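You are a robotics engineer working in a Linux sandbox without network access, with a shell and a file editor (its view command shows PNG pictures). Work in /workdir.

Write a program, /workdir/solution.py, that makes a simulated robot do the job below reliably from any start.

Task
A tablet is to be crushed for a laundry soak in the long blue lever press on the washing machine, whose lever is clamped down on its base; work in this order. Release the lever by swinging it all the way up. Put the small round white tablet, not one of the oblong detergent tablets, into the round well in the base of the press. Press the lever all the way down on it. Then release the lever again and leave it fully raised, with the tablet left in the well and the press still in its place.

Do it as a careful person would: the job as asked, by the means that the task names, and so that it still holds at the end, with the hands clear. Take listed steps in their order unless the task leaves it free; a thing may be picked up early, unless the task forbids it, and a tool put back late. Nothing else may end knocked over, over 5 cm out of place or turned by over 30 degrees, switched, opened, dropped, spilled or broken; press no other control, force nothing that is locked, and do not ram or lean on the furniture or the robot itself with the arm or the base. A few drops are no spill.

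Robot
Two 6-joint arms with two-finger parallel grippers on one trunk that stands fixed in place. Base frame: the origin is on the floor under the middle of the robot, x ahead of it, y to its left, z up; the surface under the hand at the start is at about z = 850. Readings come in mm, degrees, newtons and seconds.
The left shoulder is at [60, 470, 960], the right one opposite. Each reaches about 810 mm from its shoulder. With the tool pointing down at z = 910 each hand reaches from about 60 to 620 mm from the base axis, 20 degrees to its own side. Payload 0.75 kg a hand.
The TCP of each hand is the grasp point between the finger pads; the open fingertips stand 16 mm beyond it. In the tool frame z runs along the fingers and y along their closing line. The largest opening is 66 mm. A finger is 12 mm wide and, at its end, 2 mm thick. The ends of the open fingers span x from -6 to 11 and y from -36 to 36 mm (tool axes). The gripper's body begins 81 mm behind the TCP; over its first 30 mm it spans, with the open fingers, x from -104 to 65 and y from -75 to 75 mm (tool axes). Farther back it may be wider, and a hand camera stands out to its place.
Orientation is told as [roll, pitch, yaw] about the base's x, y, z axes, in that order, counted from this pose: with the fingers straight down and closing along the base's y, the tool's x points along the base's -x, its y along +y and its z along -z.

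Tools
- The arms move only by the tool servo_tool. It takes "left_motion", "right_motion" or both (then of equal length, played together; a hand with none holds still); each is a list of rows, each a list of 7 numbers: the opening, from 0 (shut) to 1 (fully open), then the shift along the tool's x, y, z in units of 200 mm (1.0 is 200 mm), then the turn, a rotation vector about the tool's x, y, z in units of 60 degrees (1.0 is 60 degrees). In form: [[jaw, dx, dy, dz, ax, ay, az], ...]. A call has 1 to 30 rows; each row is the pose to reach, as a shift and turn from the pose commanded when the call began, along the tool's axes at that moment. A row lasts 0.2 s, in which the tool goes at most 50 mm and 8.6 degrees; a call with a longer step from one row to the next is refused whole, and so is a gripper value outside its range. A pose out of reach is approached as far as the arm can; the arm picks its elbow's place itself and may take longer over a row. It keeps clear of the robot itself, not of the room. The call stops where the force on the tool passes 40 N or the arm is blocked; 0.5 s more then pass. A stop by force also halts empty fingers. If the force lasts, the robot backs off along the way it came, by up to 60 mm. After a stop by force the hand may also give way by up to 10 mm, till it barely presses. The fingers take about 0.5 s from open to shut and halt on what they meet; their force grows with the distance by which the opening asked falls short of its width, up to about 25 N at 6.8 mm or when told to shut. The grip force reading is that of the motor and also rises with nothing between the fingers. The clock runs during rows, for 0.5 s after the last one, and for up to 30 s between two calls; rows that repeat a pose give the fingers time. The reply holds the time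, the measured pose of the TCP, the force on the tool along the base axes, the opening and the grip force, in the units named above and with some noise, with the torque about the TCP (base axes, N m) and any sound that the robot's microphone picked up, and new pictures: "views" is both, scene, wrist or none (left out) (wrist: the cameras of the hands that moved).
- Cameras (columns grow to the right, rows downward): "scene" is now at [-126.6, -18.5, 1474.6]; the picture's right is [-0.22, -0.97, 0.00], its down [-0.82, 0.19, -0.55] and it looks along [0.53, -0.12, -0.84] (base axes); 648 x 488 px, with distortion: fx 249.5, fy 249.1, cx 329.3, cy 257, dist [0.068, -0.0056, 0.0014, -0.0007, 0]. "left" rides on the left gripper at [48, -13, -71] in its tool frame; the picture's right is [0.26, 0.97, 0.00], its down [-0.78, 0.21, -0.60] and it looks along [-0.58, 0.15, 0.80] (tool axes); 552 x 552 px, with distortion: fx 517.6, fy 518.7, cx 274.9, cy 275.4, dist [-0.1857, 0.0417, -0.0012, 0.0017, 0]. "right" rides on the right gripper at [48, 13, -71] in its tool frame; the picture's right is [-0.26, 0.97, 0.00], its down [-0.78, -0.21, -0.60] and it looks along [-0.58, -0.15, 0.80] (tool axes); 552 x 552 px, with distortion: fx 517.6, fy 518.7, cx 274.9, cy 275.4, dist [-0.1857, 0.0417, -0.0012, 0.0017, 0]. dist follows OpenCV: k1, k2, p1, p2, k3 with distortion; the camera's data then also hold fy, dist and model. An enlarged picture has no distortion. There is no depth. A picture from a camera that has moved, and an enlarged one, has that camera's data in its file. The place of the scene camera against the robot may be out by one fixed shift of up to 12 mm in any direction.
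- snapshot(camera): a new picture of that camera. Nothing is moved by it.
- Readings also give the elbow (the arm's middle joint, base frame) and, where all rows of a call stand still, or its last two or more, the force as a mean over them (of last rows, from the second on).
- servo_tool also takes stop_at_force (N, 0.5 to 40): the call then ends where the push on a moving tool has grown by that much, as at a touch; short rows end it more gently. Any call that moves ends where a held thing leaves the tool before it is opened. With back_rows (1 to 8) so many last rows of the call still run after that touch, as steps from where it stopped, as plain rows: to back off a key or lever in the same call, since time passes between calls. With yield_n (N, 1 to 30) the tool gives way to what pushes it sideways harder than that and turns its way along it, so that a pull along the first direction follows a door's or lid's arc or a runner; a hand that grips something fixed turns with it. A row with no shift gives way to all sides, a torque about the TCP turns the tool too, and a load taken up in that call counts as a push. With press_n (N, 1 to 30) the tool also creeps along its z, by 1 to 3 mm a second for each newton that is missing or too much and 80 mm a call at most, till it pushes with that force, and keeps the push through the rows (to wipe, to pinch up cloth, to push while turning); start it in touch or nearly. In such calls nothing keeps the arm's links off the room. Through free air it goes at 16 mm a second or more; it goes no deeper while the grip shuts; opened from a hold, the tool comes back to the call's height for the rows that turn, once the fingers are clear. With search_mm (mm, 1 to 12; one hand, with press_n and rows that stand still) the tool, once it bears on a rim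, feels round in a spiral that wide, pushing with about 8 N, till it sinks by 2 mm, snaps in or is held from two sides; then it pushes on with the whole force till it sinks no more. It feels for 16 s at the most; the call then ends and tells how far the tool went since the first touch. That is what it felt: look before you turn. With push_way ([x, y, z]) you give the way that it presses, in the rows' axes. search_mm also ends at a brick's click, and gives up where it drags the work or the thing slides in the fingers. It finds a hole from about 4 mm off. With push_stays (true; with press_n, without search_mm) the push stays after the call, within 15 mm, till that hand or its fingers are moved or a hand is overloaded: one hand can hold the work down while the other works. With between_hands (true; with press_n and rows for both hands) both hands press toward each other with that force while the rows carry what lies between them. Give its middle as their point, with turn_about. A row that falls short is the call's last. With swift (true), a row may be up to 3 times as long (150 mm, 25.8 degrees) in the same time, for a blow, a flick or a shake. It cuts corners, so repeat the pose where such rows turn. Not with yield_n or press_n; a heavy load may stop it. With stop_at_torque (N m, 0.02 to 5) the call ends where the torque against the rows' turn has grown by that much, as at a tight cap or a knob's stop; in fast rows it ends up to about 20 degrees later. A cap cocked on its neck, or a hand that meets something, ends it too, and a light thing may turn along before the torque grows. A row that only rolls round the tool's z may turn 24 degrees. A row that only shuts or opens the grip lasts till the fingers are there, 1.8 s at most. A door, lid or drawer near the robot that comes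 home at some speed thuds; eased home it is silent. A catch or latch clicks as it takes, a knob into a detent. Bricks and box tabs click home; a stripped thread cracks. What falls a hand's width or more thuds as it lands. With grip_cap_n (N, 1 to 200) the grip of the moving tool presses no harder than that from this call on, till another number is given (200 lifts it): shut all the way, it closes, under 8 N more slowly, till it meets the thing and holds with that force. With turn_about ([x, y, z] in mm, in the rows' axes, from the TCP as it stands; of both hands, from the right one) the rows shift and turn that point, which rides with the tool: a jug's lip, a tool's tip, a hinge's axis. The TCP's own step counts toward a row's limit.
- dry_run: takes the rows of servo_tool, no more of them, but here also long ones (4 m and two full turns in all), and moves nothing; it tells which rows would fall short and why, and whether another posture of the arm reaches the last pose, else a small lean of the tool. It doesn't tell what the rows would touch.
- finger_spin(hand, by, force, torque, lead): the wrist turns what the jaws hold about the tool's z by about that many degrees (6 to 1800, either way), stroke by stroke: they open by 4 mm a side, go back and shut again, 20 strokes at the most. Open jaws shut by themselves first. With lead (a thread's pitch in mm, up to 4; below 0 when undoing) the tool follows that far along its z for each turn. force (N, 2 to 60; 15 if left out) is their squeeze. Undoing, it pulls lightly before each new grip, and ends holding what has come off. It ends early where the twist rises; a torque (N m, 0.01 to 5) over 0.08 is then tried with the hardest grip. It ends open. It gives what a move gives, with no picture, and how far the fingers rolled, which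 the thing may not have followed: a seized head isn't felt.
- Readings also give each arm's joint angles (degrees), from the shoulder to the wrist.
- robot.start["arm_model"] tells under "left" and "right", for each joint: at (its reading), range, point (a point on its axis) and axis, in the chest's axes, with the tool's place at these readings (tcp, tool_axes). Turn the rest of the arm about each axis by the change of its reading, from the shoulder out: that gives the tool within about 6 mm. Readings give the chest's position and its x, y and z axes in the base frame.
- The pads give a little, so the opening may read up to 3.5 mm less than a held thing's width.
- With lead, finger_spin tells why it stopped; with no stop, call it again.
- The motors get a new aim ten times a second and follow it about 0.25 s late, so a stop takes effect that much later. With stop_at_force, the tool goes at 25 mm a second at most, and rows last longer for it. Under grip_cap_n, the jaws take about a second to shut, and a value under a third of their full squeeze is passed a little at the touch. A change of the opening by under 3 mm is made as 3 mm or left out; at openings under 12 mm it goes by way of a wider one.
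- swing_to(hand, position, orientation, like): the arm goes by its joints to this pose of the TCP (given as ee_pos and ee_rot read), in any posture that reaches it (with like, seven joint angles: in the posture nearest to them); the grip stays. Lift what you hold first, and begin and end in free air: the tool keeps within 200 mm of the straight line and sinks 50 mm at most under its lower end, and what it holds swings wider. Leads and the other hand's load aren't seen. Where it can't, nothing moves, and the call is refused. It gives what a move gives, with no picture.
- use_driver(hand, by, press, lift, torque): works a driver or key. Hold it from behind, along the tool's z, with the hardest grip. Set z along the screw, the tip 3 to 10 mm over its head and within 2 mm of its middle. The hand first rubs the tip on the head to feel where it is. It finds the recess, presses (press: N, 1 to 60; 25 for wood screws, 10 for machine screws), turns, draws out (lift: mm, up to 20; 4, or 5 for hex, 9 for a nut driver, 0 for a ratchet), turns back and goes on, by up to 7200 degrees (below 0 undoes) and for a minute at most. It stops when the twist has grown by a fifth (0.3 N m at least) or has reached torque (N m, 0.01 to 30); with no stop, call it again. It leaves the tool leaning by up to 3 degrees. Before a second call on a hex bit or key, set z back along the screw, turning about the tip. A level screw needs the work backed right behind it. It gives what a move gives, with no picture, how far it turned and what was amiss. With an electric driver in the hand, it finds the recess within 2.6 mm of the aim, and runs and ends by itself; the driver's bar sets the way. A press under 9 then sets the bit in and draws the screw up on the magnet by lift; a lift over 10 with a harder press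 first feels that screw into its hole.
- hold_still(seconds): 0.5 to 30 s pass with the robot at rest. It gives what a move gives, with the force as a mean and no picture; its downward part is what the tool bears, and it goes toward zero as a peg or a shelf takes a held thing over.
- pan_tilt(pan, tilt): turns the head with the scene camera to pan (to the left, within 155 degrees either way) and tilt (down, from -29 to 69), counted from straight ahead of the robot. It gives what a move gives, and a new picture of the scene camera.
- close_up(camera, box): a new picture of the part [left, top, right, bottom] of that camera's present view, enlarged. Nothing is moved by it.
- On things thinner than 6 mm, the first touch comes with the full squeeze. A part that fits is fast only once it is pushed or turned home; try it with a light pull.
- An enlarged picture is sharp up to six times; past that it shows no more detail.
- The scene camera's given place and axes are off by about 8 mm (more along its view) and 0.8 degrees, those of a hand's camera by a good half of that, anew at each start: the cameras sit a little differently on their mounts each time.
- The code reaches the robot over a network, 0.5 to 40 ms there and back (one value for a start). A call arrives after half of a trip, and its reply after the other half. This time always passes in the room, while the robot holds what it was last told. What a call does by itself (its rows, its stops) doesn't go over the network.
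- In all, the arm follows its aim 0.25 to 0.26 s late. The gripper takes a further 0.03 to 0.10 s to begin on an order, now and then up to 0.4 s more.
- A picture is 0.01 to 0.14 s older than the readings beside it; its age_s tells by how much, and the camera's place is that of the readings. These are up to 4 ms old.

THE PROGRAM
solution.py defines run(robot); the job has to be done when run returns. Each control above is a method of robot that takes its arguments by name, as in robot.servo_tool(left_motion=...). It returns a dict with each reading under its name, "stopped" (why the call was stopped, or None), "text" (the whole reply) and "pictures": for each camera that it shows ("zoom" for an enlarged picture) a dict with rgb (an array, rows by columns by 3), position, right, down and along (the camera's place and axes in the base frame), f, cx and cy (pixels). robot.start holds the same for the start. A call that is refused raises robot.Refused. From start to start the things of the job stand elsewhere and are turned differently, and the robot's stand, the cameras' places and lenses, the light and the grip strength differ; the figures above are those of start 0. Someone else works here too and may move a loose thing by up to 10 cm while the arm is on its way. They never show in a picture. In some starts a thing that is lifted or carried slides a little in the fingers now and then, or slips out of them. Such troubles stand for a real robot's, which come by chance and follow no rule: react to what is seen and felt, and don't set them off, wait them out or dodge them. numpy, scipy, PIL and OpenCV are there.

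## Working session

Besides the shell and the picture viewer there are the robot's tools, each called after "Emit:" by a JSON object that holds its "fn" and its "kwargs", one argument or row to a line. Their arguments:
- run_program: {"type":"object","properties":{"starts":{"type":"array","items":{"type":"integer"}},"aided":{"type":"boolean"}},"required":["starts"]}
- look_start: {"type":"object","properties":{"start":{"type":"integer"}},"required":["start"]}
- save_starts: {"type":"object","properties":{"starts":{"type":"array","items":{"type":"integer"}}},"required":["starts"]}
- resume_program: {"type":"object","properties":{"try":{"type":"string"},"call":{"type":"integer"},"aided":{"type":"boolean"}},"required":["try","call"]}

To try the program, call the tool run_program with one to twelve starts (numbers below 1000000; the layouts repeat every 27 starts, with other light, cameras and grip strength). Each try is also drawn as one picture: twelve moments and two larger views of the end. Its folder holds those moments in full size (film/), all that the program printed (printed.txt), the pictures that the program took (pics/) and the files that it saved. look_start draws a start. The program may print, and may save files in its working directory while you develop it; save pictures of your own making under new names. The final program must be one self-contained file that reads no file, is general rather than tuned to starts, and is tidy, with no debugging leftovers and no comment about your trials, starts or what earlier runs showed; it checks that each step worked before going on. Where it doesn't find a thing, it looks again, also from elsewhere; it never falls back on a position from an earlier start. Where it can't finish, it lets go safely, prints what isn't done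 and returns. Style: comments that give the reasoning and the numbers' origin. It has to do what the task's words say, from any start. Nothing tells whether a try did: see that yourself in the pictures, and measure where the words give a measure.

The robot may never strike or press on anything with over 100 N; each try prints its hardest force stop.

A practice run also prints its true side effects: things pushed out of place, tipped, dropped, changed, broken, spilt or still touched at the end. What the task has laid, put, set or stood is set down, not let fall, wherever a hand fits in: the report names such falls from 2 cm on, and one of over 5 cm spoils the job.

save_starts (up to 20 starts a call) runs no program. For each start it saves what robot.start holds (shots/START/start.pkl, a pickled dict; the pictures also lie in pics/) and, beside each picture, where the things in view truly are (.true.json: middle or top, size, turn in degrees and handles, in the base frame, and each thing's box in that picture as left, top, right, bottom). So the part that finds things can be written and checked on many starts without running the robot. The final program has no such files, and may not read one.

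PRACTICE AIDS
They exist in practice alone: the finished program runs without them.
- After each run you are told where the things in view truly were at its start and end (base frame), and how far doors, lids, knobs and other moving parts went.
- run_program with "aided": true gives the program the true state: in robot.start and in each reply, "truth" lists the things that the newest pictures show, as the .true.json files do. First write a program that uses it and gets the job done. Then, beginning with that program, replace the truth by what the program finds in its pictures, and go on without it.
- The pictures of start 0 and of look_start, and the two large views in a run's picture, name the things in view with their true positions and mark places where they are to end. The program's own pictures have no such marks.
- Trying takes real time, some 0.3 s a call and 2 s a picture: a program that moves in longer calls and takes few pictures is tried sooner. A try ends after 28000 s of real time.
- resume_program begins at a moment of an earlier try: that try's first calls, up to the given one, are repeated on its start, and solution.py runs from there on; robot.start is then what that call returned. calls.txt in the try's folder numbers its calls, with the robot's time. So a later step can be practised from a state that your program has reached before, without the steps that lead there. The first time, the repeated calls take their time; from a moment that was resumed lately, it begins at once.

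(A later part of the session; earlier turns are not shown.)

```bash
cd /workdir/dev; cat p5_tablet.py; echo ------; cat x_pulse.py e70.py h55.py dbg.py mk.sh ../lg.sh
```

```text
# ------------------------------------------------------------------ the tablet

TABLET_RADIUS, TABLET_HALF = 9.0, 3.0
OUTLINE_RADIUS = 8.9                        # its rim has 16 facets
SOAP_TOP = 26.0                             # the highest thing near the press that the tablet can lie on
GRIP = HEEL + [1.7, 0, 1.0]                 # under the held tablet's middle: level with the heel, 2 mm ahead
GRIP_FORCE = 10                             # newtons; a tablet splits at about 30
SEAT = WELL - [7, 0, 0]                     # the farther from the hinge it lies, the lower the lever gets
# Ways to take it: tilt, and heading from the line of the arm. In that line the wrist roll is at its stop, so a
# held tablet stays on one side of it. The first two suit the well; the others, a tablet beside the soap or the base.
APPROACHES = ((30, -18), (30, 20), (30, -40), (15, -40), (35, 45), (15, 45))
PICK_OPEN = 30.0                            # 6 mm to spare on either side of the tablet
IN_WELL = 16.0                              # it has 11 mm of play there, and against the wall it is seen up to 4 mm farther out
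SPOKES = np.array([turn(z=around)[:, 0] for around in range(0, 360, 15)])      # directions in which its outline is tested
GRID = 0.5                                  # mm to a pixel of a view from above


def seek_tablet(camera, near, span, heights):
    """The best likeness of the tablet within `span` of a place, lying on one of these heights: score and middle.

    The score is the share of its outline that has an edge, for a white inside: 0.7 or more
    on the soap, 0.45 to 0.7 on the white top or in the well, and up to 0.35 for other things.
    """
    rgb = cv2.GaussianBlur(balanced(camera.picture["rgb"]).astype(np.float32), (0, 0), 0.8)
    steps = np.arange(-span - 14, span + 14.1, GRID)
    best = 0.0, near
    for height in heights:
        grid = np.stack(np.broadcast_arrays(near[0] + steps[:, None], near[1] + steps, TOP_Z + height + TABLET_HALF), -1)
        pixels = camera.project(grid.reshape(-1, 3)).reshape(*grid.shape[:2], 2).astype(np.float32)
        view = cv2.remap(rgb, pixels, None, cv2.INTER_LINEAR, borderMode=cv2.BORDER_REPLICATE)
        shade = 220 * np.log(view + 20)     # like grey levels in full light, and with as much contrast in shadow
        slope_x, slope_y = (gaussian_filter(shade, (0.8, 0.8, 0), order=order) for order in ((1, 0, 0), (0, 1, 0)))
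        sight = grid[len(steps) // 2, len(steps) // 2] - camera.position
        side = 0.6 * TABLET_HALF * sight[:2] / sight[2]     # seen aslant, its bevelled side lengthens it
        score = np.zeros(grid.shape[:2])
        for spoke in SPOKES[:, :2]:
            x, y = spoke
            across = np.linalg.norm(slope_x * x + slope_y * y, axis=2)
            along = np.linalg.norm(slope_y * x - slope_x * y, axis=2)
            edge = np.clip((across - 1.5 * along) / (across + 4), 0, 1)
            offset = (OUTLINE_RADIUS * spoke + side * np.tanh(4 * side @ spoke)) / GRID
            score += shift(edge, -offset, order=1) / len(SPOKES)
        inside = cv2.blur(view, (21, 21))
        score *= (inside.min(axis=2) > 0.75 * inside.max(axis=2)) & (inside.min(axis=2) > 40)
        peak = np.unravel_index(score.argmax(), score.shape)
        if score[peak] > best[0]:
            best = score[peak], grid[peak]
    return best


def ground(world, camera, points):
    """The height of what a picture from above shows at these points.

    The machine's top is white, the base is blue, and anything else that is coloured is taken for the soap.
    """
    rgb = balanced(camera.picture["rgb"])
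    coloured = (np.ptp(rgb, axis=2) > 0.2 * rgb.max(axis=2)) & (rgb.max(axis=2) > 40)
    heights = sample(coloured * np.where(rgb[..., 2] > rgb[..., 0], BASE_TOP, SOAP_TOP), camera.project(points), 0)
    off_well = np.linalg.norm((world.local(points) - WELL)[:, :2], axis=1)
    return np.select([off_well < WELL_RADIUS, off_well < RIM_RADIUS], [WELL[2], RIM_Z], heights)


class TabletWork:
    """Taking the tablet from where it lies to the well."""

    def __init__(self, world):
        self.world, self.hand = world, world.right
        self.approach, self.misses = APPROACHES[0], 0

    def pose(self, point, up=0.0, approach=None):
        """The hand's pose with the tablet's underside, held or to be held, so far over a point."""
        tilt, heading = approach or self.approach
        x, y, _ = point - self.hand.shoulder
        rot = leaning(tilt, np.degrees(np.arctan2(y, x)) + heading)
        return point + up * UP - rot @ GRIP, rot

    def underside(self):
        position, rot = self.hand.pose
        return position + rot @ GRIP

    def hover(self, point, back):
        """Bring the open hand to look at a point from so far back along its fingers."""
        hand, (position, rot) = self.hand, self.pose(point)
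        hand.opening = FULL_OPEN
        check(hand.travel(hand.posture_for(position - (back + 50) * rot[:, 2], rot)), "the way to the tablet is blocked")
        check(hand.go(position - back * rot[:, 2], rot), "the way to the tablet is blocked")

    def withdraw(self):
        position, rot = self.hand.pose
        with suppress(Slip):
            self.hand.go(position - 30 * rot[:, 2], step=8)
            self.hand.go(position - 110 * rot[:, 2])

    def views(self):
        """Cameras and the squares to search with them: from the head, then from the hand all round the soap."""
        world, hand = self.world, self.hand
        hand.park()
        for y in (-130, 130):
            near = world.place([0, y, SOAP_TOP / 2])
            yield world.scene_camera(world.zoom([near], 54)), near, 130
        for x, y in ((-10, -50), (-50, -150), (50, -150), (-10, -230), (-40, 60)):
            near = world.place([x, y, SOAP_TOP / 2])
            with suppress(Slip):
                self.hover(near, 120)
                yield hand.camera(hand.snapshot()), near, 70

    def find(self):
        best = 0, None
        for camera, near, span in self.views():
            found = seek_tablet(camera, near, span, [SOAP_TOP / 2])
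            say('seek',round(found[0],2),self.world.local(found[1]));keep(camera,near,span,[13])
            best = max(best, found, key=lambda f: f[0])
            if best[0] > 0.6:
                break
        check(best[0] > 0.37, "the tablet isn't to be seen")
        return best[1] - TABLET_HALF * UP

    def sight(self, near):
        """Where the tablet's underside is by a picture from close by, and that picture's camera."""
        self.hover(near, 70)
        camera = self.hand.camera(self.hand.snapshot())
        score, middle = seek_tablet(camera, near, 50, (0, SOAP_TOP / 2, SOAP_TOP))
        check(score > 0.4, "the tablet isn't where it was seen")
        height = np.percentile(ground(self.world, camera, middle + 13 * SPOKES), 60)        # of what it lies on
        say('sight',round(score,2),self.world.local(middle),height,trutab(self.world));keep(camera,near,50,(0,13,26))
        return camera.on_level(camera.project(middle), TOP_Z + height + TABLET_HALF)[0] - TABLET_HALF * UP, camera

    def choose_approach(self, place, camera):
        """The way in which the fingers would sink least into what stands round the tablet; after a miss, the next best."""
        fingers = np.array([[2.7 + x * (5 + back / 5), side * (PICK_OPEN / 2 + y * (2 + back / 4)), 16 - back]
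                            for x, y, side, back in product((-1, 0, 1), (0, 1), (-1, 1), range(0, 32, 4))])
        costs = []
        for approach in APPROACHES:
            position, rot = self.pose(place, 4, approach)
            points = position + fingers @ rot.T
            sunk = np.maximum(TOP_Z + ground(self.world, camera, points) - points[:, 2], 0).sum()
            with suppress(Slip):
                self.hand.posture_for(*self.pose(place, 22, approach))
                costs.append((sunk, len(costs), approach))
        say('approach',[(round(c[0]),c[2]) for c in sorted(costs)])
        check(costs, "the tablet is out of reach")
        self.approach = sorted(costs)[self.misses % len(costs)][2]

    def touch_down(self, point):
        """Lower the hand till it trails its way by 2.5 mm, then take the load off."""
        hand = self.hand
        hand.settle(*self.pose(point, 8), within=0.8)
        for depth in (4, 9, 14, 19):
            check(hand.go(*self.pose(point, -depth), step=4), "the hand met something")
            say('down',depth,self.underside()-point,hand.force)
            if self.underside()[2] > point[2] - depth + 2.5:
                break
        hand.send([hand.q + SAG + hand.strain(hand.q, 3 * UP)] * 2)      # within the joints' friction

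    @property
    def holding(self):
        return self.hand.opening == 0 and 13 < self.hand.width < 20

    def pick(self, place, camera):
        hand = self.hand
        self.choose_approach(place, camera)
        if self.approach != APPROACHES[0]:
            place, _ = self.sight(place)
        hand.opening = PICK_OPEN
        check(hand.go(*self.pose(place, 22)), "the way to the tablet is blocked")
        # A last look, in the hand's shadow and so with a lower score, for the last millimetres.
        score, middle = seek_tablet(hand.camera(hand.snapshot()), place, 10, [place[2] - TOP_Z])
        say('close',round(score,2),middle-place)
        check(score > 0.3, "the tablet isn't where it was seen")
        place = middle - TABLET_HALF * UP
        self.misses += 1
        check(hand.go(*self.pose(place, 8), step=6), "the way to the tablet is blocked")
        self.touch_down(place)
        hand.jaws(0, rows=3, grip_cap_n=GRIP_FORCE)
        say('grip',hand.width,hand.reply['right_gripper_force'],self.underside()-place)
        check(self.holding, "the tablet isn't between the fingers")
        self.misses = 0

    def carry(self, point):
        """Take the tablet over a point, just clear of the soap so that it can't fall far."""
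        undisturbed = self.hand.go(*self.pose(point * [1, 1, 0], TOP_Z + SOAP_TOP + 8), step=12)
        say('carry',self.hand.width,trutab(self.world))
        check(self.holding, "the tablet has slipped from the fingers")
        check(undisturbed, "the way to the well is blocked")

    def set_down(self, point):
        hand = self.hand
        self.touch_down(point)
        hand.jaws(23, rows=3)
        hand.go(*self.pose(self.underside(), 18), step=6)
        hand.jaws(FULL_OPEN, rows=2)

    def take_to_well(self):
        """If that fails with the tablet still in the hand, it is laid back where it was."""
        world = self.world
        origin, approach = self.underside(), self.approach
        try:
            self.carry(origin)
            self.approach = APPROACHES[0 if approach[1] < 0 else 1]
            self.carry(world.place(SEAT))
            world.look(self.hand)
            self.set_down(world.place(SEAT))
        finally:
            if self.holding:
                self.approach = approach
                self.carry(origin)
                self.set_down(origin)

    def seat(self):
        """See that the tablet lies in the well, and where in the frame of the press."""
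        world, hand = self.world, self.hand
        world.look(hand)
        camera = hand.camera(hand.reply["pictures"]["right"])
        score, middle = seek_tablet(camera, world.place(WELL), IN_WELL, [WELL[2]])
        say('seat',round(score,2),world.local(middle),trutab(world),tru(world));keep(camera,world.place(WELL),13,[16])
        check(score > 0.42 and self.off_well(middle) < IN_WELL, "the tablet isn't seen in the well")
        return world.local(middle)

    def off_well(self, point):
        return np.linalg.norm((self.world.local(point) - WELL)[:2])

    def inspect(self):
        self.approach = APPROACHES[0]
        try:
            self.hover(self.world.place(WELL), 30)
            return self.seat()
        finally:
            self.withdraw()

    def load(self):
        """Put the tablet into the well, unless it has fallen in. Returns where it lies there."""
        self.approach = APPROACHES[0]
        near = self.find()
        try:
            place, camera = self.sight(near)
            if self.off_well(place) > IN_WELL:
                self.pick(place, camera)
                self.take_to_well()
            return self.seat()
        finally:
            self.hand.jaws(max(self.hand.opening, 25), rows=2)
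            self.withdraw()
------

def lev(robot):
    T=robot.snapshot(camera='scene')['truth']
    return [t['now'] for t in T if t['name']=='crusher lever'][0]
def seen(a):
    return [(t['centre'],t['tilt']) for t in a.reply.get('truth',[]) if t['name']=='tablet']
def to_contact(work):
    W=work.world;aim=W.angle+1;work.stroke(aim);trails=[]
    while True:
        before,step=W.angle,1.5 if W.angle>16 else .5
        aim-=step;work.drive([aim]*2,[1,1])
        if W.angle<14 and len(trails)>3 and W.angle-aim>np.median(trails[-6:])+.65:break
        if W.angle<19:trails.append(W.angle-aim)
    return W.angle,np.median(trails[-7:])
def pulses(W,levels,rows,pause):
    robot=W.robot
    with Hold(W,AT_HINGE) as hold,LeverWork(hold,-1) as work:
        work.swing(21)
        c,free=to_contact(work)
        print(f'contact {c:.2f} free {free:.2f} f{W.friction:.0f} L{lev(robot)}',trutab(W),tru(W))
        work.ease_off()
        for e,n in zip(levels,rows):
            a=c-free-e
            work.drive([c,c]+[a]*n+[c,c],[.2,.6]+[1]*n+[.4,0])
            h=heard(W.right);print(f' e{e} n{n} L{lev(robot)}',h)
            if 'crash' in h:return 'broken'
            if pause:
                hold.let_go();W.left.send([W.left.command]*10);hold.pin();c0=W.angle
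                work.drive([c,c,c-free-1,c-free-1],[.2,.6,1,1]);l=lev(robot)
                print(f'    test felt {W.angle:.2f} L{l}',trutab(W),heard(W.right))
                work.ease_off()
                if '-999' in trutab(W) or W.angle<c-.9:
                    work.stroke(-free-3);print('home',round(W.angle,2),lev(robot),heard(W.right));work.ease_off()
                    return 'powder'
def press_down(W):
    print(pulses(W,[1,1.5,2,2.5,3,3.5,4,4.5,5,6],[2]*10,PAUSE))
    W.left.park()
    if not PAUSE:raise Trouble('end')
PAUSE=True

def tabs(robot):
    for c in ('right','left','scene'):
        o=robot.snapshot(camera=c)
        s=[(t['centre'],t['tilt']) for t in o['truth'] if t['name']=='tablet']
        if s:return s[0],[(t['centre'][:2],t['yaw']+90) if 'yaw' in t else t['now'] for t in o['truth'] if t['name'] in('pill crusher','crusher lever') and 'centre' in t]
    return None,None
def watch(robot,tag,secs):
    for s in secs:
        t=robot.hold_still(seconds=s)['time'];r=tabs(robot)
        if r[0] and r[0][0][2]<0:print(tag,t,'GONE',r[1]);return True
    print(tag,t,r)
def mv(robot,side,d,n,jaw):
    R=from_rpy(robot.hold_still(seconds=.5)[side+'_ee_rot'])
    return robot.servo_tool(**{side+'_motion':[[jaw,*(np.array(d)*k/n@R/200),0,0,0] for k in range(1,n+1)]})


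import pickle
from PIL import Image
np.set_printoptions(precision=1,suppress=True,linewidth=200)
CNT=[0];NOTES=[];KEPT=[0]
def note(*a):NOTES.append(a)
_upd=World.update
def _update(self,picture,arm=None,view=None,angle_spread=1.0):
    CNT[0]+=1;NOTES.clear()
    rec=dict(picture=picture,side=arm and arm.side,q=arm and arm.q,width=arm and arm.width,mount=arm and (arm.mount.position,arm.mount.axes),view=view,spread=angle_spread,state=self.state.copy(),cov=self.covariance.copy(),angle=self.angle)
    ok=_upd(self,picture,arm,view,angle_spread)
    q,(cam,ang),edges,fit,z=max(NOTES,key=lambda n:n[0])
    im=cam.picture['rgb'].copy()
    pts=np.vstack([contour(cam.position,press_parts(ang),edges.marks)[0],edges.rim])
    for (u,v),f,e in zip(cam.project(pts),fit,edges.expected):
        if abs(u)<3000 and abs(v)<3000: cv2.circle(im,(round(u),round(v)),2,(0,255,0) if f else (255,0,0) if e else (255,255,0),-1)
    tag=view[0] if view else 'S'
    Image.fromarray(im).save(f'fit_{CNT[0]:02d}_{tag}.jpg',quality=85)
    if q<.65:
        pickle.dump(rec,open(f'look_{CNT[0]:02d}.pkl','wb'))
        say(f'  {CNT[0]}{tag}{"" if ok else " BAD"} q{q:.2f} z{z@z:.0f} a{ang:.1f} {self.state[:3]}')
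    return ok
World.update=_update
def tru(W):
    if 'truth' not in W.robot.start:return ''
    T=W.robot.snapshot(camera='scene')['truth']
    return ' '.join(f"L{t['now']}" if 'now' in t else f"P{t['centre'][0]:.0f},{t['centre'][1]:.0f}/{t['yaw']+90:.0f}{'/T'+str(t['tilt']) if t['tilt'] else ''}" for t in T if t['name'] in('pill crusher','crusher lever') and 'centre' in t)
class Counted:
    def __init__(s,r,n=0): s.__dict__.update(r=r,n=n,start=r.start,Refused=r.Refused)
    def __getattr__(s,k):
        if k.startswith('__'):raise AttributeError(k)
        f=getattr(s.r,k)
        def g(**a):
            out=f(**a);s.n+=1;return out
        return g
def _plain(o):
    d={k:v for k,v in o.__dict__.items() if k not in('robot','left','right','reply','mount','other')}
    if 'mount' in o.__dict__:d['mount']=dict(o.mount.__dict__)
    return d
def mark(W):
    if not isinstance(W.robot,Counted):return
    n=W.robot.n
    pickle.dump(dict(W=_plain(W),arms={a.side:_plain(a) for a in(W.left,W.right)}),open(f'state_{n}.pkl','wb'))
    say(f'[{n}]',end=' ')
def load_state(robot,run,n):
    d=pickle.load(open(f'/workdir/runs/{run}/state_{n}.pkl','rb'));robot=Counted(robot,n)
    W=World.__new__(World);W.__dict__.update(d['W']);W.robot=robot
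    for s in d['arms']:
        a=Arm.__new__(Arm);a.__dict__.update(d['arms'][s]);a.robot=robot;a.reply=robot.start
        m=Camera.__new__(Camera);m.__dict__.update(a.mount);a.mount=m;setattr(W,s,a)
    W.left.other,W.right.other=W.right,W.left
    return W
def keep(camera,*a):
    KEPT[0]+=1;pickle.dump((camera.picture,camera.position,camera.axes,a),open(f'tab_{KEPT[0]:02d}.pkl','wb'));Image.fromarray(camera.picture['rgb']).save(f'tab_{KEPT[0]:02d}.jpg',quality=90)
def trutab(W):
    if 'truth' not in W.robot.start:return ''
    for c in('right','scene'):
        for t in W.robot.snapshot(camera=c)['truth']:
            if t['name']=='tablet':return f"T{t['centre']}/{t['tilt']}"
    return 'T?'
_print=print
def say(*a,**k):
    with open('log.txt','a') as f:_print(*a,file=f,**k)
def print(*a,**k):say(*a,**k);_print(*a,**k)
def heard(a):return ' '.join(l for l in a.reply['text'].split('\n') if 'heard' in l)
#!/bin/bash
cd /workdir/dev; cat "$@" > ../solution.py
#!/bin/bash
# compact log: drops the small pressing steps
for d in "$@"; do echo "## $d"; sed 's/  *$//' /workdir/runs/$d/log.txt | awk '{l[NR]=$0} END{for(i=1;i<=NR;i++){ if(l[i]~/^>([0-9]|1[0-9])\./ && l[i+1]~/^>([0-9]|1[0-9])\./) continue; print l[i]}}' | cut -c1-150; done
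```

```bash
cd /workdir; for s in 35 36 37 38 39 40; do echo "#### $s"; cat runs/121_start$s/printed.txt | cut -c1-170; done
```

```text
#### 35
contact 8.83 free 0.29 f3185 L-8.5 T[509.0, 6.0, 869.0]/3 L-8.5 P487,4/4
 e1 n2 L-8.7 
    test felt 8.47 L-8.1 T[509.0, 6.0, 869.0]/4 
 e1.5 n2 L-8.7 
    test felt 7.16 L-6.7 T[-24666.0, 40740.0, -99997.0]/0 
home 0.43 0.0 
powder
the tablet isn't seen in the well; looking again
the tablet isn't seen in the well; looking again
the tablet isn't seen in the well; looking again
the tablet isn't seen in the well; looking again
the tablet isn't seen in the well; looking again
the tablet isn't seen in the well; looking again
Stopped, as the tablet isn't seen in the well. Not done: see that the tablet has stayed in the well.
#### 36
contact 10.32 free -0.91 f2845 L-9.0 T[480.0, 6.0, 869.0]/2 L-9.0 P456,4/1
 e1 n2 L-9.0 
    test felt 10.33 L-8.8 T[479.0, 6.0, 869.0]/2 
 e1.5 n2 L-9.0 
    test felt 10.21 L-8.7 T[479.0, 4.0, 869.0]/2 
 e2 n2 L-8.9 
    test felt 10.29 L-8.7 T[480.0, 3.0, 869.0]/2 
 e2.5 n2 L-8.9 
    test felt 10.16 L-8.7 T[480.0, 2.0, 869.0]/1 
 e3 n2 L-8.8 
    test felt 10.02 L-8.5 T[481.0, 1.0, 869.0]/2 
 e3.5 n2 L-8.7 
    test felt 9.00 L-7.4 T[-24666.0, 40790.0, -99997.0]/0 
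home 1.88 0.0 
powder
the tablet isn't seen in the well; looking again
the tablet isn't seen in the well; looking again
the tablet isn't seen in the well; looking again
the tablet isn't seen in the well; looking again
the tablet isn't seen in the well; looking again
the tablet isn't seen in the well; looking again
Stopped, as the tablet isn't seen in the well. Not done: see that the tablet has stayed in the well.
#### 37
contact 10.41 free -0.43 f2577 L-9.0 T[466.0, -24.0, 869.0]/1 L-9.0 P442,-25/0
 e1 n2 L-9.1 
    test felt 10.40 L-8.9 T[466.0, -25.0, 869.0]/2 
 e1.5 n2 L-9.0 
    test felt 10.28 L-8.7 T[466.0, -26.0, 869.0]/2 
 e2 n2 L-9.0 
    test felt 9.02 L-7.5 T[-24700.0, 40800.0, -99997.0]/0 
home 2.22 0.0 
powder
the tablet isn't seen in the well; looking again
the tablet isn't seen in the well; looking again
the tablet isn't seen in the well; looking again
the tablet isn't seen in the well; looking again
the tablet isn't seen in the well; looking again
the tablet isn't seen in the well; looking again
Stopped, as the tablet isn't seen in the well. Not done: see that the tablet has stayed in the well.
#### 38
contact 9.50 free -0.02 f1879 L-8.6 T[411.0, 0.0, 869.0]/3 L-8.6 P389,0/0
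 e1 n2 L-8.8 
    test felt 9.41 L-8.4 T[411.0, -1.0, 869.0]/3 
 e1.5 n2 L-8.8 
    test felt 8.36 L-7.3 T[-24700.0, 40800.0, -99997.0]/0 
the lever is out of reach; looking again
contact 3.61 free -2.58 f1500 L-3.1 T? L-3.1 P390,-3/-2
 e1 n2 L-2.7 
    test felt 4.70 L-1.7 T? 
 e1.5 n2 L-1.3 
    test felt 4.67 L0.0 T? 
 e2 n2 L0.0 
    test felt 4.57 L0.0 T? 
 e2.5 n2 L0.0 
    test felt 3.72 L0.0 T? 
 e3 n2 L0.0 
    test felt 3.80 L0.0 T? 
 e3.5 n2 L0.0 
    test felt 4.50 L0.0 T? 
 e4 n2 L0.0 
    test felt 4.63 L0.0 T? 
 e4.5 n2 L0.0 
    test felt 4.52 L0.0 T? 
 e5 n2 L0.0 
    test felt 3.21 L0.0 T? 
 e6 n2 L0.0 
    test felt 3.39 L0.0 T? 
None
the tablet isn't seen in the well; looking again
the tablet isn't seen in the well; looking again
the tablet isn't seen in the well; looking again
the tablet isn't seen in the well; looking again
the tablet isn't seen in the well; looking again
the tablet isn't seen in the well; looking again
Stopped, as the tablet isn't seen in the well. Not done: see that the tablet has stayed in the well.
#### 39
contact 9.53 free -0.17 f1500 L-8.6 T[499.0, 1.0, 869.0]/2 L-8.6 P477,1/0
 e1 n2 L-8.9 
    test felt 9.66 L-8.6 T[498.0, 3.0, 869.0]/2 
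 e1.5 n2 L-8.9 
    test felt 9.38 L-8.4 T[496.0, 3.0, 869.0]/3 
 e2 n2 L-8.8 
    test felt 9.27 L-8.3 T[496.0, 2.0, 869.0]/3 
 e2.5 n2 L-8.7 
    test felt 9.34 L-8.4 T[496.0, 1.0, 869.0]/2 
 e3 n2 L-8.6 
    test felt 9.31 L-8.3 T[495.0, 2.0, 869.0]/2 
 e3.5 n2 L-8.5 
    test felt 9.27 L-8.3 T[493.0, 2.0, 869.0]/2 
 e4 n2 L-8.4 
    test felt 9.13 L-8.2 T[492.0, 2.0, 869.0]/2 
 e4.5 n2 L-8.4 
    test felt 9.08 L-8.2 T[491.0, 3.0, 869.0]/2 
 e5 n2 L-8.3 
    test felt 9.04 L-8.1 T[491.0, 2.0, 869.0]/2 
 e6 n2 L-10.7 
    test felt 9.92 L-9.1 T[-10700.0, 58800.0, -59997.0]/4 
None
Done: the tablet has been pressed and lies in the well, and the lever is fully raised.
#### 40
contact 8.98 free -0.08 f1585 L-8.4 T[478.0, -2.0, 869.0]/3 L-8.4 P455,-1/1
 e1 n2 L-8.8 
    test felt 8.96 L-8.3 T[478.0, -5.0, 869.0]/3 
 e1.5 n2 L-8.6 
    test felt 8.75 L-8.1 T[478.0, -5.0, 869.0]/4 
 e2 n2 L-8.6 
    test felt 9.08 L-8.4 T[478.0, -6.0, 869.0]/2 
 e2.5 n2 L-8.5 
    test felt 8.80 L-8.1 T[478.0, -6.0, 869.0]/3 
 e3 n2 L-8.5 
    test felt 8.73 L-8.1 T[477.0, -6.0, 869.0]/3 
 e3.5 n2 L-8.4 
    test felt 8.79 L-8.1 T[478.0, -8.0, 869.0]/2 
 e4 n2 L-8.3 
    test felt 8.64 L-8.0 T[477.0, -7.0, 869.0]/2 
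 e4.5 n2 L-8.3 
    test felt 8.55 L-7.9 T[476.0, -7.0, 869.0]/3 
 e5 n2 L-8.2 
    test felt 8.71 L-8.0 T[476.0, -6.0, 869.0]/2 
 e6 n2 L-8.2 
    test felt 8.50 L-7.8 T[476.0, -7.0, 869.0]/2 
None
Done: the tablet has been pressed and lies in the well, and the lever is fully raised.
```

```bash
cd /workdir; cat runs/121_start39/log.txt | cut -c1-150 | sed -n 20,120p; ls runs/121_start39
```

```text
drag [ 4.1 -2.9] [ 3.2 -2.2 -0.1] L-100.0 P479,1/1
>72.0 felt 69.35 f2301 H[-0.3 -0.3 -0.6] F13,32 L-70.1 P478,1/0 
>38.0 felt 37.39 f1603 H[-0.3  0.  -0.8] F14,29 L-37.4 P477,1/0 
>21.0 felt 20.70 f1500 H[ 0.2 -0.1 -0.7] F12,27 L-20.2 P477,1/0 
>21.7 felt 19.92 f1500 H[ 0.1  0.1 -0.6] F7,28 L-19.3 P477,1/0 
>20.2 felt 19.95 f1500 H[-0. -0.  0.] F11,27 L-19.3 P477,1/0 
>18.7 felt 18.62 f1500 H[ 0.  -0.1 -0. ] F9,26 L-17.9 P477,1/0 
>17.2 felt 16.60 f1500 H[-0.1  0.4 -0.3] F8,29 L-15.9 P477,1/0 
>15.7 felt 15.46 f1500 H[-0. -0.  0.] F11,28 L-14.7 P477,1/0 
>15.2 felt 14.83 f1500 H[ 0.  0. -0.] F10,27 L-14.0 P477,1/0 
>14.7 felt 14.13 f1500 H[-0. -0.  0.] F9,26 L-13.4 P477,1/0 
>14.2 felt 14.12 f1500 H[-0.   0.   0.1] F12,26 L-13.3 P477,1/0 
>13.7 felt 13.56 f1500 H[0. 0. 0.] F16,27 L-12.7 P477,1/0 
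>13.2 felt 12.76 f1500 H[ 0.  -0.  -0.1] F11,26 L-11.9 P477,1/0 
>12.7 felt 12.64 f1500 H[-0.   0.1 -0. ] F17,27 L-11.8 P477,1/0 
>12.2 felt 12.03 f1500 H[-0. -0.  0.] F15,27 L-11.2 P477,1/0 
>11.7 felt 11.41 f1500 H[ 0.  0. -0.] F10,27 L-10.5 P477,1/0 
>11.2 felt 10.78 f1500 H[ 0.  0. -0.] F14,27 L-9.8 P477,1/0 
>10.7 felt 10.18 f1500 H[ 0.  -0.1  0.1] F14,28 L-9.2 P477,1/0 
>10.2 felt 10.10 f1500 H[ 0.  0. -0.] F9,27 L-9.1 P477,1/0 
>9.7 felt 9.71 f1500 H[ 0.  -0.  -0.1] F10,28 L-8.8 P477,1/0 
>9.2 felt 9.57 f1500 H[-0.1 -0.   0. ] F7,27 L-8.7 P477,1/0 
>8.7 felt 9.53 f1500 H[ 0.1  0.1 -0. ] F11,28 L-8.6 P477,1/0 
contact 9.53 free -0.17 f1500 L-8.6 T[499.0, 1.0, 869.0]/2 L-8.6 P477,1/0
 e1 n2 L-8.9 
pin [50.5 27.6 12.3]
>8.7 felt 9.66 f1500 H[-0.1 -0.1 -0.6] F12,26 L-8.6 P475,2/1 
    test felt 9.66 L-8.6 T[498.0, 3.0, 869.0]/2 
 e1.5 n2 L-8.9 
pin [50.5 26.9 12.4]
>8.7 felt 9.38 f1500 H[ 0.3  0.5 -0.5] F11,28 L-8.4 P474,2/1 
    test felt 9.38 L-8.4 T[496.0, 3.0, 869.0]/3 
 e2 n2 L-8.8 
pin [49.7 27.6 12.1]
>8.7 felt 9.27 f1500 H[ 0.3  0.2 -0.5] F12,26 L-8.3 P474,2/1 
    test felt 9.27 L-8.3 T[496.0, 2.0, 869.0]/3 
 e2.5 n2 L-8.7 
pin [50.1 27.8 11.6]
>8.7 felt 9.34 f1500 H[ 0.2 -0.1 -0.6] F12,33 L-8.4 P475,1/0 
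    test felt 9.34 L-8.4 T[496.0, 1.0, 869.0]/2 
 e3 n2 L-8.6 
pin [50.1 28.  12.1]
>8.7 felt 9.31 f1500 H[ 0.3  0.3 -0.7] F12,26 L-8.3 P474,2/1 
    test felt 9.31 L-8.3 T[495.0, 2.0, 869.0]/2 
 e3.5 n2 L-8.5 
pin [50.5 27.6 12.8]
>8.7 felt 9.27 f1500 H[ 0.1  0.2 -0.7] F14,28 L-8.3 P472,2/1 
    test felt 9.27 L-8.3 T[493.0, 2.0, 869.0]/2 
 e4 n2 L-8.4 
pin [51.1 27.3 12.1]
>8.7 felt 9.13 f1500 H[ 0.5 -0.1 -0.6] F12,29 L-8.2 P472,3/1 
    test felt 9.13 L-8.2 T[492.0, 2.0, 869.0]/2 
 e4.5 n2 L-8.4 
pin [50.2 27.2 12.3]
>8.7 felt 9.08 f1500 H[ 0.4  0.1 -0.4] F10,29 L-8.2 P471,3/1 
    test felt 9.08 L-8.2 T[491.0, 3.0, 869.0]/2 
 e5 n2 L-8.3 
pin [50.5 27.6 12.1]
>8.7 felt 9.04 f1500 H[ 0.2  0.3 -0.5] F11,26 L-8.1 P471,2/0 
    test felt 9.04 L-8.1 T[491.0, 2.0, 869.0]/2 
stopped in row 7 (right hand): the force on the tool passed its limit at 40
 e6 n2 L-10.7 
pin [51.7 27.  12.3]
>8.7 felt 9.92 f1500 H[ 0.3 -0.2 -0.8] F12,29 L-9.1 P471,2/-2 
    test felt 9.92 L-9.1 T[-10700.0, 58800.0, -59997.0]/4 
side view 9.3 [-6.   1.9] 0.6 L-9.3 P472,2/-2
drag [ 6.  -1.9] [ 6.  -2.7  0. ] L-9.3 P477,-1/-3
None
[456] pin [-43.7  20.2  13.3]
>38.0 felt 36.97 f1500 H[ 0.4 -0.1 -0.5] F10,29 L-36.8 P478,-1/-1 
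>72.0 felt 71.58 f1771 H[ 0.6  0.3 -0.5] F17,28 L-72.3 P478,-1/-1 
pin [-53.8   0.7  13.1]
>105.0 felt 98.93 f1881 H[ 8.9  6.3 -0.6] F31,27 L-100.0 P488,5/1 
side view 100.9 [11.7  4.2] 2.5 L-100.0 P487,4/1
drag [-11.7  -4.2] [-10.9  -1.9  -0.1] L-100.0 P477,2/1
[512] seat 0.46 [18.  0. 19.] T[-10700.0, 58800.0, -59997.0]/4 L-100.0 P476,3/1
Done: the tablet has been pressed and lies in the well, and the lever is fully raised.
calls.txt
film
film.png
fit_01_S.jpg
fit_02_s.jpg
fit_03_l.jpg
fit_04_l.jpg
fit_05_r.jpg
fit_06_r.jpg
fit_07_s.jpg
fit_08_r.jpg
fit_09_r.jpg
fit_10_l.jpg
fit_11_l.jpg
fit_12_r.jpg
fit_13_r.jpg
fit_14_l.jpg
fit_15_l.jpg
fit_16_l.jpg
fit_17_l.jpg
fit_18_l.jpg
fit_19_l.jpg
fit_20_l.jpg
fit_21_l.jpg
fit_22_l.jpg
fit_23_l.jpg
fit_24_l.jpg
fit_25_l.jpg
fit_26_l.jpg
fit_27_l.jpg
fit_28_l.jpg
fit_29_l.jpg
fit_30_l.jpg
fit_31_l.jpg
fit_32_l.jpg
fit_33_l.jpg
fit_34_s.jpg
fit_35_l.jpg
fit_36_l.jpg
fit_37_r.jpg
fit_38_r.jpg
fit_39_s.jpg
fit_40_r.jpg
log.txt
pics
printed.txt
solution.py
state_101.pkl
state_14.pkl
state_456.pkl
state_512.pkl
state_68.pkl
tab_01.jpg
tab_01.pkl
tab_02.jpg
tab_02.pkl
tab_03.jpg
tab_03.pkl
tab_04.jpg
tab_04.pkl
```

```bash
cd /workdir/runs; for d in 09[4-9]_* 10*_* 11*_* 120_*; do echo "#### $d"; cut -c1-140 $d/printed.txt | head -24; done 2>/dev/null | head -330
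```

```text
#### 094_start33
right [{'name': 'crusher lever', 'centre': [441.0, -10.0, 898.0], 'handles': [[360.0, -13.0, 914.0]], 'moves': 'turns', 'axis': [0.03, -1.0,
left [{'name': 'crusher lever', 'centre': [441.0, -10.0, 898.0], 'handles': [[360.0, -13.0, 914.0]], 'moves': 'turns', 'axis': [0.03, -1.0, 
scene [{'name': 'crusher lever', 'centre': [441.0, -10.0, 898.0], 'handles': [[360.0, -13.0, 914.0]], 'moves': 'turns', 'axis': [0.03, -1.0,
time: 266.7
left_ee_pos: [378.1, 14.7, 859.3]
left_ee_rot: [-7.0, 36.4, 72.3]
left_wrist_force: [3.3, -4.3, 7.2]
left_mean force: [2.66, -3.24, 8.36]
left_wrist_torque: [-0.2, 0.23, -0.03]
left_gripper_width: 0.0
left_gripper_force: 22.6
left_joint angles: [45.4, 33.7, 0.0, 88.0, 44.2, 41.9, 90.5]
left_elbow: [212.0, 316.2, 1177.1]
right_ee_pos: [315.8, -11.7, 957.0]
right_ee_rot: [-61.5, 3.1, 90.0]
right_wrist_force: [-1.2, -1.6, 4.8]
right_mean force: [-1.3, -1.16, 4.26]
right_wrist_torque: [-0.16, 0.01, -0.38]
right_gripper_width: 65.6
right_gripper_force: 0.1
right_joint angles: [80.2, 30.4, 0.0, 86.6, -67.0, 70.9, 17.5]
right_elbow: [95.0, -270.1, 1188.9]
chest position: [-0.2, -0.1, 960.0]
chest axes: [[1.0, 0.0, 0.0001], [0.0, 1.0, 0.0001], [-0.0001, -0.0001, 1.0]]
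#### 095_start33
right []
left []
scene []
#### 096_start33
267.1 [(-9.0,), ([466.0, -8.0, 869.0], 0, 97.0)]
271.7 [(-9.0,), ([466.0, -8.0, 869.0], 0, 98.0)]
273.2 [(-9.0,), ([465.0, -8.0, 869.0], 0, 98.0)]
280.9 [(-8.9,), ([465.0, -8.0, 869.0], 0, 98.0)]
283.9 [(-8.9,), ([465.0, -8.0, 869.0], 0, 99.0)]
306.1 [(-8.8,), ([465.0, -8.0, 869.0], 0, 99.0)]
311.6 [(-8.8,), ([464.0, -8.0, 869.0], 0, 99.0)]
333.7 [(-8.7,), ([464.0, -8.0, 869.0], 0, 99.0)]
361.3 [(-8.6,), ([463.0, -8.0, 869.0], 0, 99.0)]
394.4 [(-8.5,), ([463.0, -8.0, 869.0], 0, 99.0)]
411.0 [(-8.5,), ([462.0, -8.0, 869.0], 0, 99.0)]
422.1 [(-8.4,), ([462.0, -7.0, 869.0], 0, 99.0)]
end 438.6
#### 097_start33
at once unseen
right back unseen
left back left [[431.0, 15.0, 869.0]]
right aside right [[-24700.0, 40750.0, -99997.0]]
#### 098_start33
start 145.2 (([464.0, -8.0, 869.0], 0), [([440.0, -10.0], 3.0)])
pinned 168.4 (([465.0, -10.0, 869.0], 0), [([442.0, -13.0], 4.0)])
drag [10, 0] 179.9 (([474.0, -9.0, 869.0], 0), [([451.0, -12.0], 4.0)])
drag [-20, 0] 191.7 (([454.0, -7.0, 869.0], 0), [([431.0, -10.0], 4.0)])
drag [20, 0] 203.6 (([475.0, -9.0, 869.0], 0), [([451.0, -11.0], 4.0)])
drag [-10, 15] 215.3 (([465.0, 3.0, 869.0], 0), [([441.0, 2.0], 0.0)])
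drag [0, -15] 227.1 (([467.0, -7.0, 869.0], 0), [([444.0, -10.0], 5.0)])
jerk 300.7 (([462.0, 2.0, 869.0], 0), [([438.0, 1.0], -1.0)])
#### 099_start33
pinned 318.8 (([451.0, -17.0, 869.0], 0), [-71.1, ([428.0, -18.0], 2.0)])
lifted 395.5 (([432.0, -11.0, 869.0], 0), [-69.7, ([409.0, -13.0], 1.0)])
away 400.1 GONE [-69.7, ([399.0, 6.0], -7.0)]
#### 100_start33
at once 322.0 (None, None)
lifted 362.7 (None, None)
away [353.9, 24.5, 889.1] [384.5, -210.9, 1054.4] 369.5 (None, None)
away [353.4, 38.8, 910.3] [384.4, -211.0, 1054.8] 376.2 (None, None)
away [354.3, 53.8, 931.3] [384.3, -211.1, 1055.1] 382.9 (None, None)
away [353.9, 68.9, 951.4] [384.2, -211.0, 1055.4] 389.7 (None, None)
away [353.8, 84.0, 971.4] [384.1, -211.1, 1055.6] 396.4 (None, None)
away [353.6, 99.5, 992.2] [384.1, -211.1, 1055.8] 403.1 (None, None)
away [352.7, 115.5, 1010.2] [384.0, -211.2, 1056.1] 409.9 (None, None)
away [351.7, 131.6, 1028.0] [384.0, -211.2, 1056.3] 416.6 (None, None)
far 493.9 (None, None)
#### 101_start33
shake 6 2 None 165.1 (([465.0, -10.0, 869.0], 0), [-100.0, ([441.0, -12.0], 4.0)])
shake 12 2 None 175.0 (([463.0, -10.0, 869.0], 0), [-99.7, ([439.0, -12.0], 4.0)])
shake 20 2 None 184.9 (([459.0, -11.0, 869.0], 0), [-99.6, ([435.0, -13.0], 4.0)])
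shake 20 1 None 194.8 (([461.0, -10.0, 869.0], 0), [-99.7, ([437.0, -12.0], 4.0)])
shake 20 1 None 204.7 (([462.0, -10.0, 869.0], 0), [-99.8, ([437.0, -12.0], 4.0)])
shake 28 1 None 214.5 (([459.0, -12.0, 869.0], 0), [-100.0, ([435.0, -14.0], 4.0)])
shake 28 1 None 224.4 (([459.0, -12.0, 869.0], 0), [-100.0, ([435.0, -14.0], 4.0)])
shake 28 1 None 234.2 (([460.0, -13.0, 869.0], 0), [-100.0, ([436.0, -15.0], 4.0)])
#### 102_start34
level 1.2 aim 7.2 felt 9.34 trail 0.87 [-8.6] [-8.6] ([463.0, 32.0, 869.0], 3)
 pinned 271.2 (([462.0, 32.0, 869.0], 0), [-8.8, ([440.0, 32.0], 1.0)])
 free 292.9 (([462.0, 32.0, 869.0], 1), [-8.8, ([440.0, 32.0], 1.0)])
level 1.2 aim 6.8 felt 9.04 trail 0.87 [-8.3] [-7.5] ([-10723.0, 58796.0, -59997.0], 4)
 pinned 357.7 GONE [-7.8, ([440.0, 32.0], 1.0)]
#### 103_start33
13 deg, free 269.0 (([466.0, -9.0, 869.0], 0), [-10.4, ([443.0, -11.0], 2.0)])
pressed, pinned 314.4 GONE [-9.5, ([444.0, -13.0], 3.0)]
#### 104_start33
[368.6, -0.9, 861.6] [-13.4, 13.3, 1.4]
as is 322.9 (None, None)
right off 333.0 (None, None)
right off 343.2 (None, None)
right off 353.3 (None, None)
right off 363.4 (None, None)
#### 105_start33
291.7 [371.2, -6.6, 859.3] [0.4, -1.6, -0.7] (None, None)
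292.8 None
293.8 None
294.9 None
296.0 None
297.6 None
299.1 None
301.7 None
307.2 None
317.8 None
#### 106_start33
0 []
0.5 []
1 []
2 []
5 []
10 []
#### 107_start33
start [[466.0, -8.0, 869.0]] [400.3  16.9 878.4]
10 s [[-24700.0, 40750.0, -99997.0]] [400.3  16.9 878.4]
up 0 [[-24700.0, 40750.0, -99997.0]] [398.6  18.2 885.6]
3 s [[-24700.0, 40750.0, -99997.0]] [398.6  18.2 885.6]
up 1 [[-24700.0, 40750.0, -99997.0]] [398.5  18.9 893.5]
3 s [[-24700.0, 40750.0, -99997.0]] [398.5  18.9 893.5]
up 2 [[-24700.0, 40750.0, -99997.0]] [397.4  19.8 901. ]
3 s [[-24700.0, 40750.0, -99997.0]] [397.4  19.8 901. ]
#### 108_start24
Traceback (most recent call last):
  File "solution.py", line 1459, in run
    R.go(np.array([380,60,1100.]),rot);R.go(cup+[-60,0,80]-rot@GRIP,rot);R.go(cup-rot@GRIP,rot,step=10);R.settle(cup-rot@GRIP,rot)
                                                                         ~~~~^^^^^^^^^^^^^^^^^^^^^^^^^^
  File "solution.py", line 324, in go
    return self.follow([(p0 + (position - p0) * k, turn(*(swing * k)) @ r0)
           ~~~~~~~~~~~^^^^^^^^^^^^^^^^^^^^^^^^^^^^^^^^^^^^^^^^^^^^^^^^^^^^^
  File "solution.py", line 301, in follow
    check(miss < 6, f"the {self.side} hand can't reach {np.round(position)}")
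    ~~~~~^^^^^^^^^^^^^^^^^^^^^^^^^^^^^^^^^^^^^^^^^^^^^^^^^^^^^^^^^^^^^^^^^^^^
  File "solution.py", line 28, in check
    raise Slip(complaint)
<run_path>.Slip: the right hand can't reach [534. 129. 934.]
#### 109_start24
66 0.0017958912657904562
(([545.0, 134.0, 932.0], 36), [-100.0, ([463.0, 9.0], 10.0)]) 16.9

cup 172.6 (([538.0, 137.0, 857.0], 0), [-100.0, ([459.0, 5.0], 9.0)])
cup 200.2 (([538.0, 137.0, 857.0], 0), [-100.0, ([459.0, 5.0], 9.0)])
cup 227.7 (([538.0, 137.0, 857.0], 0), [-100.0, ([459.0, 5.0], 9.0)])
#### 110_start33
(([466.0, -8.0, 869.0], 0), [-9.0, ([442.0, -10.0], 2.0)])
free, lever down 263.7 GONE [-9.0, ([436.0, 9.0], -7.0)]
#### 111_start24
8 F [-0.2 -0.6  3.1] tip [0.4 0.6 2.6] 
 free 128.8 (([374.0, -119.0, 879.0], 0), [-100.0, ([382.0, 0.0], 2.0)])
12 F [ 2.   2.7 11.5] tip [1.6 0.6 2.3] 
 free 145.7 (([376.0, -118.0, 879.0], 0), [-100.0, ([382.0, 0.0], 2.0)])
16 F [ 3.   1.1 14. ] tip [1.3 0.9 1.9] 
 free 161.8 (([377.0, -116.0, 879.0], 0), [-100.0, ([382.0, 0.0], 2.0)])
20 F [ 1.3  1.3 17.7] tip [1.3 0.8 2.1] 
 free 178.7 (([378.0, -115.0, 879.0], 0), [-100.0, ([382.0, 0.0], 2.0)])
24 F [ 1.   0.6 21.7] tip [-0.3 -0.8  1.6] 
 free 199.2 (([377.0, -116.0, 879.0], 0), [-100.0, ([382.0, 0.0], 2.0)])
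28 F [-4.7 -7.6 21. ] tip [0.1 0.4 1.5] 
 free 214.3 (([378.0, -115.0, 879.0], 0), [-100.0, ([382.0, 0.0], 2.0)])
32 F [ 2.2  2.4 30.2] tip [1.2 1.6 1.5] 
 free 232.3 (([379.0, -114.0, 879.0], 0), [-100.0, ([382.0, 0.0], 2.0)])
36 F [-0.9 -2.7 31.8] tip [0.3 0.9 1.2] 
 free 253.0 (([379.0, -114.0, 879.0], 0), [-100.0, ([382.0, 0.0], 2.0)])
#### 112_start24
8 F [ 9.8 15.6 12.4] tip [0.9 1.3 0.6] 
 free 171.4 (([406.0, 3.0, 869.0], 0), [-100.0, ([382.0, 0.0], 2.0)])
12 F [ -8.9 -14.3   7.1] tip [ 0.9 -2.3  0.8] 
 free 190.3 (([406.0, 2.0, 869.0], 0), [-100.0, ([382.0, 0.0], 2.0)])
16 F [-1.3 -2.  14.6] tip [0.9 0.3 0.6] 
 free 211.1 (([406.0, 2.0, 869.0], 0), [-100.0, ([382.0, 0.0], 2.0)])
20 F [ -7.9 -11.6  16.6] tip [0.9 1.4 0.7] 
 free 231.1 (([407.0, 4.0, 869.0], 0), [-100.0, ([382.0, 0.0], 2.0)])
24 F [-0.3  0.5 23.5] tip [0.1 1.5 0.6] 
 free 252.1 (([408.0, 4.0, 869.0], 0), [-100.0, ([382.0, 0.0], 2.0)])
28 F [ 2.8  1.8 28.9] tip [0.9 1.6 0.5] 
 free 269.2 (([408.0, 5.0, 869.0], 0), [-100.0, ([382.0, 0.0], 2.0)])
32 F [ 4.5  7.1 36.3] tip [0.8 0.5 0.4] 
 free 289.9 (([409.0, 6.0, 869.0], 0), [-100.0, ([382.0, 0.0], 2.0)])
36 F [ -9.9 -14.4  32.4] tip [1.  1.2 0.6] 
 free 310.9 (([410.0, 7.0, 869.0], 0), [-100.0, ([382.0, 0.0], 2.0)])
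#### 113_start34
f 3240.7688016224242
1.0 27.15/-25.9 26.98/-25.8 26.94/-25.6 26.71/-25.4 26.17/-25.0 Fz [3.96, -0.39, 18.33]
0.75 26.18/-24.9 26.12/-24.9 26.01/-24.8 25.81/-24.6 25.53/-24.3 Fz [4.96, 1.95, 12.91]
0.5 25.51/-24.3 25.47/-24.2 25.33/-24.2 25.23/-24.0 25.02/-23.8 Fz [3.38, -0.93, 8.27]
0.25 25.05/-23.8 24.98/-23.8 25.00/-23.7 24.92/-23.7 24.79/-23.5 Fz [4.16, 1.06, 3.99]
22.8 23.55 -22.4; 20.8 22.37 -21.2; 18.8 20.59 -19.3; 16.8 18.89 -17.7; 14.8 16.55 -15.3; 12.8 14.43 -13.1; 12.3 14.14 -12.9; 11.8 13.01 -11
off 9.51/-8.2 9.52/-8.2 9.55/-8.2 9.57/-8.3 9.62/-8.3 9.69/-8.3 9.77/-8.4 Fz [1.48, 1.0, 1.18]
free 393.4 GONE [-8.8, ([438.0, 32.0], 1.0)]
(([-24716.0, 40790.0, -99997.0], 1), [-8.8, ([438.0, 32.0], 1.0)])
#### 114_start24
Traceback (most recent call last):
  File "solution.py", line 1464, in run
    press_down(W)
    ~~~~~~~~~~^^^
  File "solution.py", line 1346, in press_down
    check(world.angle < SURE, "the lever isn't all the way down")
    ~~~~~^^^^^^^^^^^^^^^^^^^^^^^^^^^^^^^^^^^^^^^^^^^^^^^^^^^^^^^^
  File "solution.py", line 28, in check
    raise Slip(complaint)
<run_path>.Slip: the lever isn't all the way down
#### 115_start24
Traceback (most recent call last):
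  File "solution.py", line 1455, in run
    press_down(W)
    ~~~~~~~~~~^^^
  File "solution.py", line 1335, in press_down
    work.crush()
    ~~~~~~~~~~^^
  File "solution.py", line 1060, in crush
    self.hold.step_to(self.hold.spot)
    ~~~~~~~~~~~~~~~~~^^^^^^^^^^^^^^^^
  File "solution.py", line 867, in step_to
    self.bear_down()
    ~~~~~~~~~~~~~~^^
  File "solution.py", line 878, in bear_down
    check(-9 < self.fingertip()[2] - TOP_Z - BASE_TOP < 7, "the fingertip isn't on the base")
    ~~~~~^^^^^^^^^^^^^^^^^^^^^^^^^^^^^^^^^^^^^^^^^^^^^^^^^^^^^^^^^^^^^^^^^^^^^^^^^^^^^^^^^^^^
  File "solution.py", line 28, in check
    raise Slip(complaint)
<run_path>.Slip: the fingertip isn't on the base
#### 116_start24
219.8 (None, None)
222.2 [434.3, 44.2, 889.9] [436.3, 41.8, 882.2]
stays 55.19999999999999 (None, None)
#### 117_start24
229.1 (None, None)
231.3 [437.0, 43.7, 888.4] [440.1, 40.9, 881.9]
stays 55.099999999999966 (None, None)
#### 118_start24
228.2 (([410.0, -4.0, 869.0], 0), [-8.9, ([387.0, -5.0], -2.0)])
241.8 [434.0, 46.4, 891.8] [440.1, 40.9, 881.5]
stays 39.30000000000001 (([407.0, 1.0, 869.0], 1), [-8.9, ([384.0, 0.0], 0.0)])
#### 119_start24
281.1 (([407.0, 1.0, 869.0], 1), [-8.9, ([384.0, 0.0], 0.0)])
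[435.6, 51.1, 908.6] 293.0 (([407.0, 1.0, 869.0], 1), [-8.9, ([384.0, 0.0], 0.0)])
[436.5, 61.9, 919.1] 304.9 (([407.0, 1.0, 869.0], 1), [-8.9, ([384.0, 0.0], 0.0)])
[436.5, 82.2, 939.4] 316.8 (([407.0, 1.0, 869.0], 1), [-8.9, ([384.0, 0.0], 0.0)])
[438.2, 121.9, 981.4] 328.7 (([407.0, 1.0, 869.0], 1), [-8.9, ([384.0, 0.0], 0.0)])
[436.7, 202.4, 1044.4] 340.5 (([407.0, 1.0, 869.0], 1), [-8.9, ([384.0, 0.0], 0.0)])
#### 120_start24
contact 9.94 free -0.15 f2524 L-8.7 T[411.0, 0.0, 869.0]/3 L-8.7 P387,-2/0
 e1.5 n2 L-9.0 
    test felt 9.96 L-8.6 T? 
 e2 n2 L-9.0 
    test felt 8.14 L-6.7 T? 
Traceback (most recent call last):
  File "solution.py", line 1486, in run
    print(pulses(W,[1.5,2,2.5,3,3.5,4,4.5,5,6],[2]*9,True))
          ~~~~~~^^^^^^^^^^^^^^^^^^^^^^^^^^^^^^^^^^^^^^^^^^
  File "solution.py", line 1482, in pulses
    work.drive(np.linspace(c,-free-3,8),np.ones(8));print('home',round(W.angle,2),lev(robot),heard(W.right));work.ease_off()
    ~~~~~~~~~~^^^^^^^^^^^^^^^^^^^^^^^^^^^^^^^^^^^^^
  File "solution.py", line 995, in drive
    ahead = hand.pivot(self.aimed, self.tip, self.contact(angle, rot, gap=4 * (load == 0)), level)
  File "solution.py", line 262, in pivot
    check(np.linalg.norm(miss) < 3, "the lever is out of reach")
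    ~~~~~^^^^^^^^^^^^^^^^^^^^^^^^^^^^^^^^^^^^^^^^^^^^^^^^^^^^^^^
  File "solution.py", line 28, in check
    raise Slip(complaint)
<run_path>.Slip: the lever is out of reach
```

```bash
cd /workdir; ls runs/121_start3[5-9]/state_* runs/121_start40/state_*; grep -n "" runs/121_start39/calls.txt | sed -n 95,135p | cut -c1-160
```

```text
runs/121_start35/state_106.pkl
runs/121_start35/state_14.pkl
runs/121_start35/state_263.pkl
runs/121_start35/state_319.pkl
runs/121_start35/state_66.pkl
runs/121_start36/state_108.pkl
runs/121_start36/state_14.pkl
runs/121_start36/state_351.pkl
runs/121_start36/state_406.pkl
runs/121_start36/state_67.pkl
runs/121_start37/state_103.pkl
runs/121_start37/state_14.pkl
runs/121_start37/state_270.pkl
runs/121_start37/state_326.pkl
runs/121_start37/state_66.pkl
runs/121_start38/state_14.pkl
runs/121_start38/state_620.pkl
runs/121_start38/state_65.pkl
runs/121_start38/state_679.pkl
runs/121_start38/state_99.pkl
runs/121_start39/state_101.pkl
runs/121_start39/state_14.pkl
runs/121_start39/state_456.pkl
runs/121_start39/state_512.pkl
runs/121_start39/state_68.pkl
runs/121_start40/state_119.pkl
runs/121_start40/state_14.pkl
runs/121_start40/state_481.pkl
runs/121_start40/state_541.pkl
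runs/121_start40/state_77.pkl
95:95 130.4 s servo_tool
96:96 131.1 s servo_tool
97:97 131.6 s snapshot
98:98 131.6 s snapshot
99:99 132.5 s servo_tool
100:100 134.0 s servo_tool
101:101 135.7 s servo_tool
102:102 140.1 s servo_tool
103:103 142.0 s servo_tool
104:104 142.7 s servo_tool
105:105 144.2 s servo_tool
106:106 144.9 s servo_tool
107:107 146.6 s servo_tool
108:108 148.1 s servo_tool
109:109 149.0 s servo_tool
110:110 149.9 s servo_tool
111:111 150.8 s servo_tool
112:112 151.7 s servo_tool
113:113 152.7 s servo_tool
114:114 154.0 s servo_tool
115:115 154.9 s servo_tool
116:116 155.8 s servo_tool
117:117 157.1 s servo_tool
118:118 158.1 s servo_tool
119:119 158.1 s snapshot
120:120 164.6 s servo_tool
121:121 170.6 s servo_tool
122:122 171.3 s servo_tool
123:123 174.1 s servo_tool
124:124 174.8 s servo_tool
125:125 177.3 s servo_tool
126:126 178.6 s servo_tool
127:127 179.5 s servo_tool
128:128 180.4 s servo_tool
129:129 181.4 s servo_tool
130:130 183.7 s servo_tool
131:131 183.7 s snapshot
132:132 184.7 s servo_tool
133:133 186.2 s servo_tool
134:134 187.1 s servo_tool
135:135 189.6 s servo_tool
```

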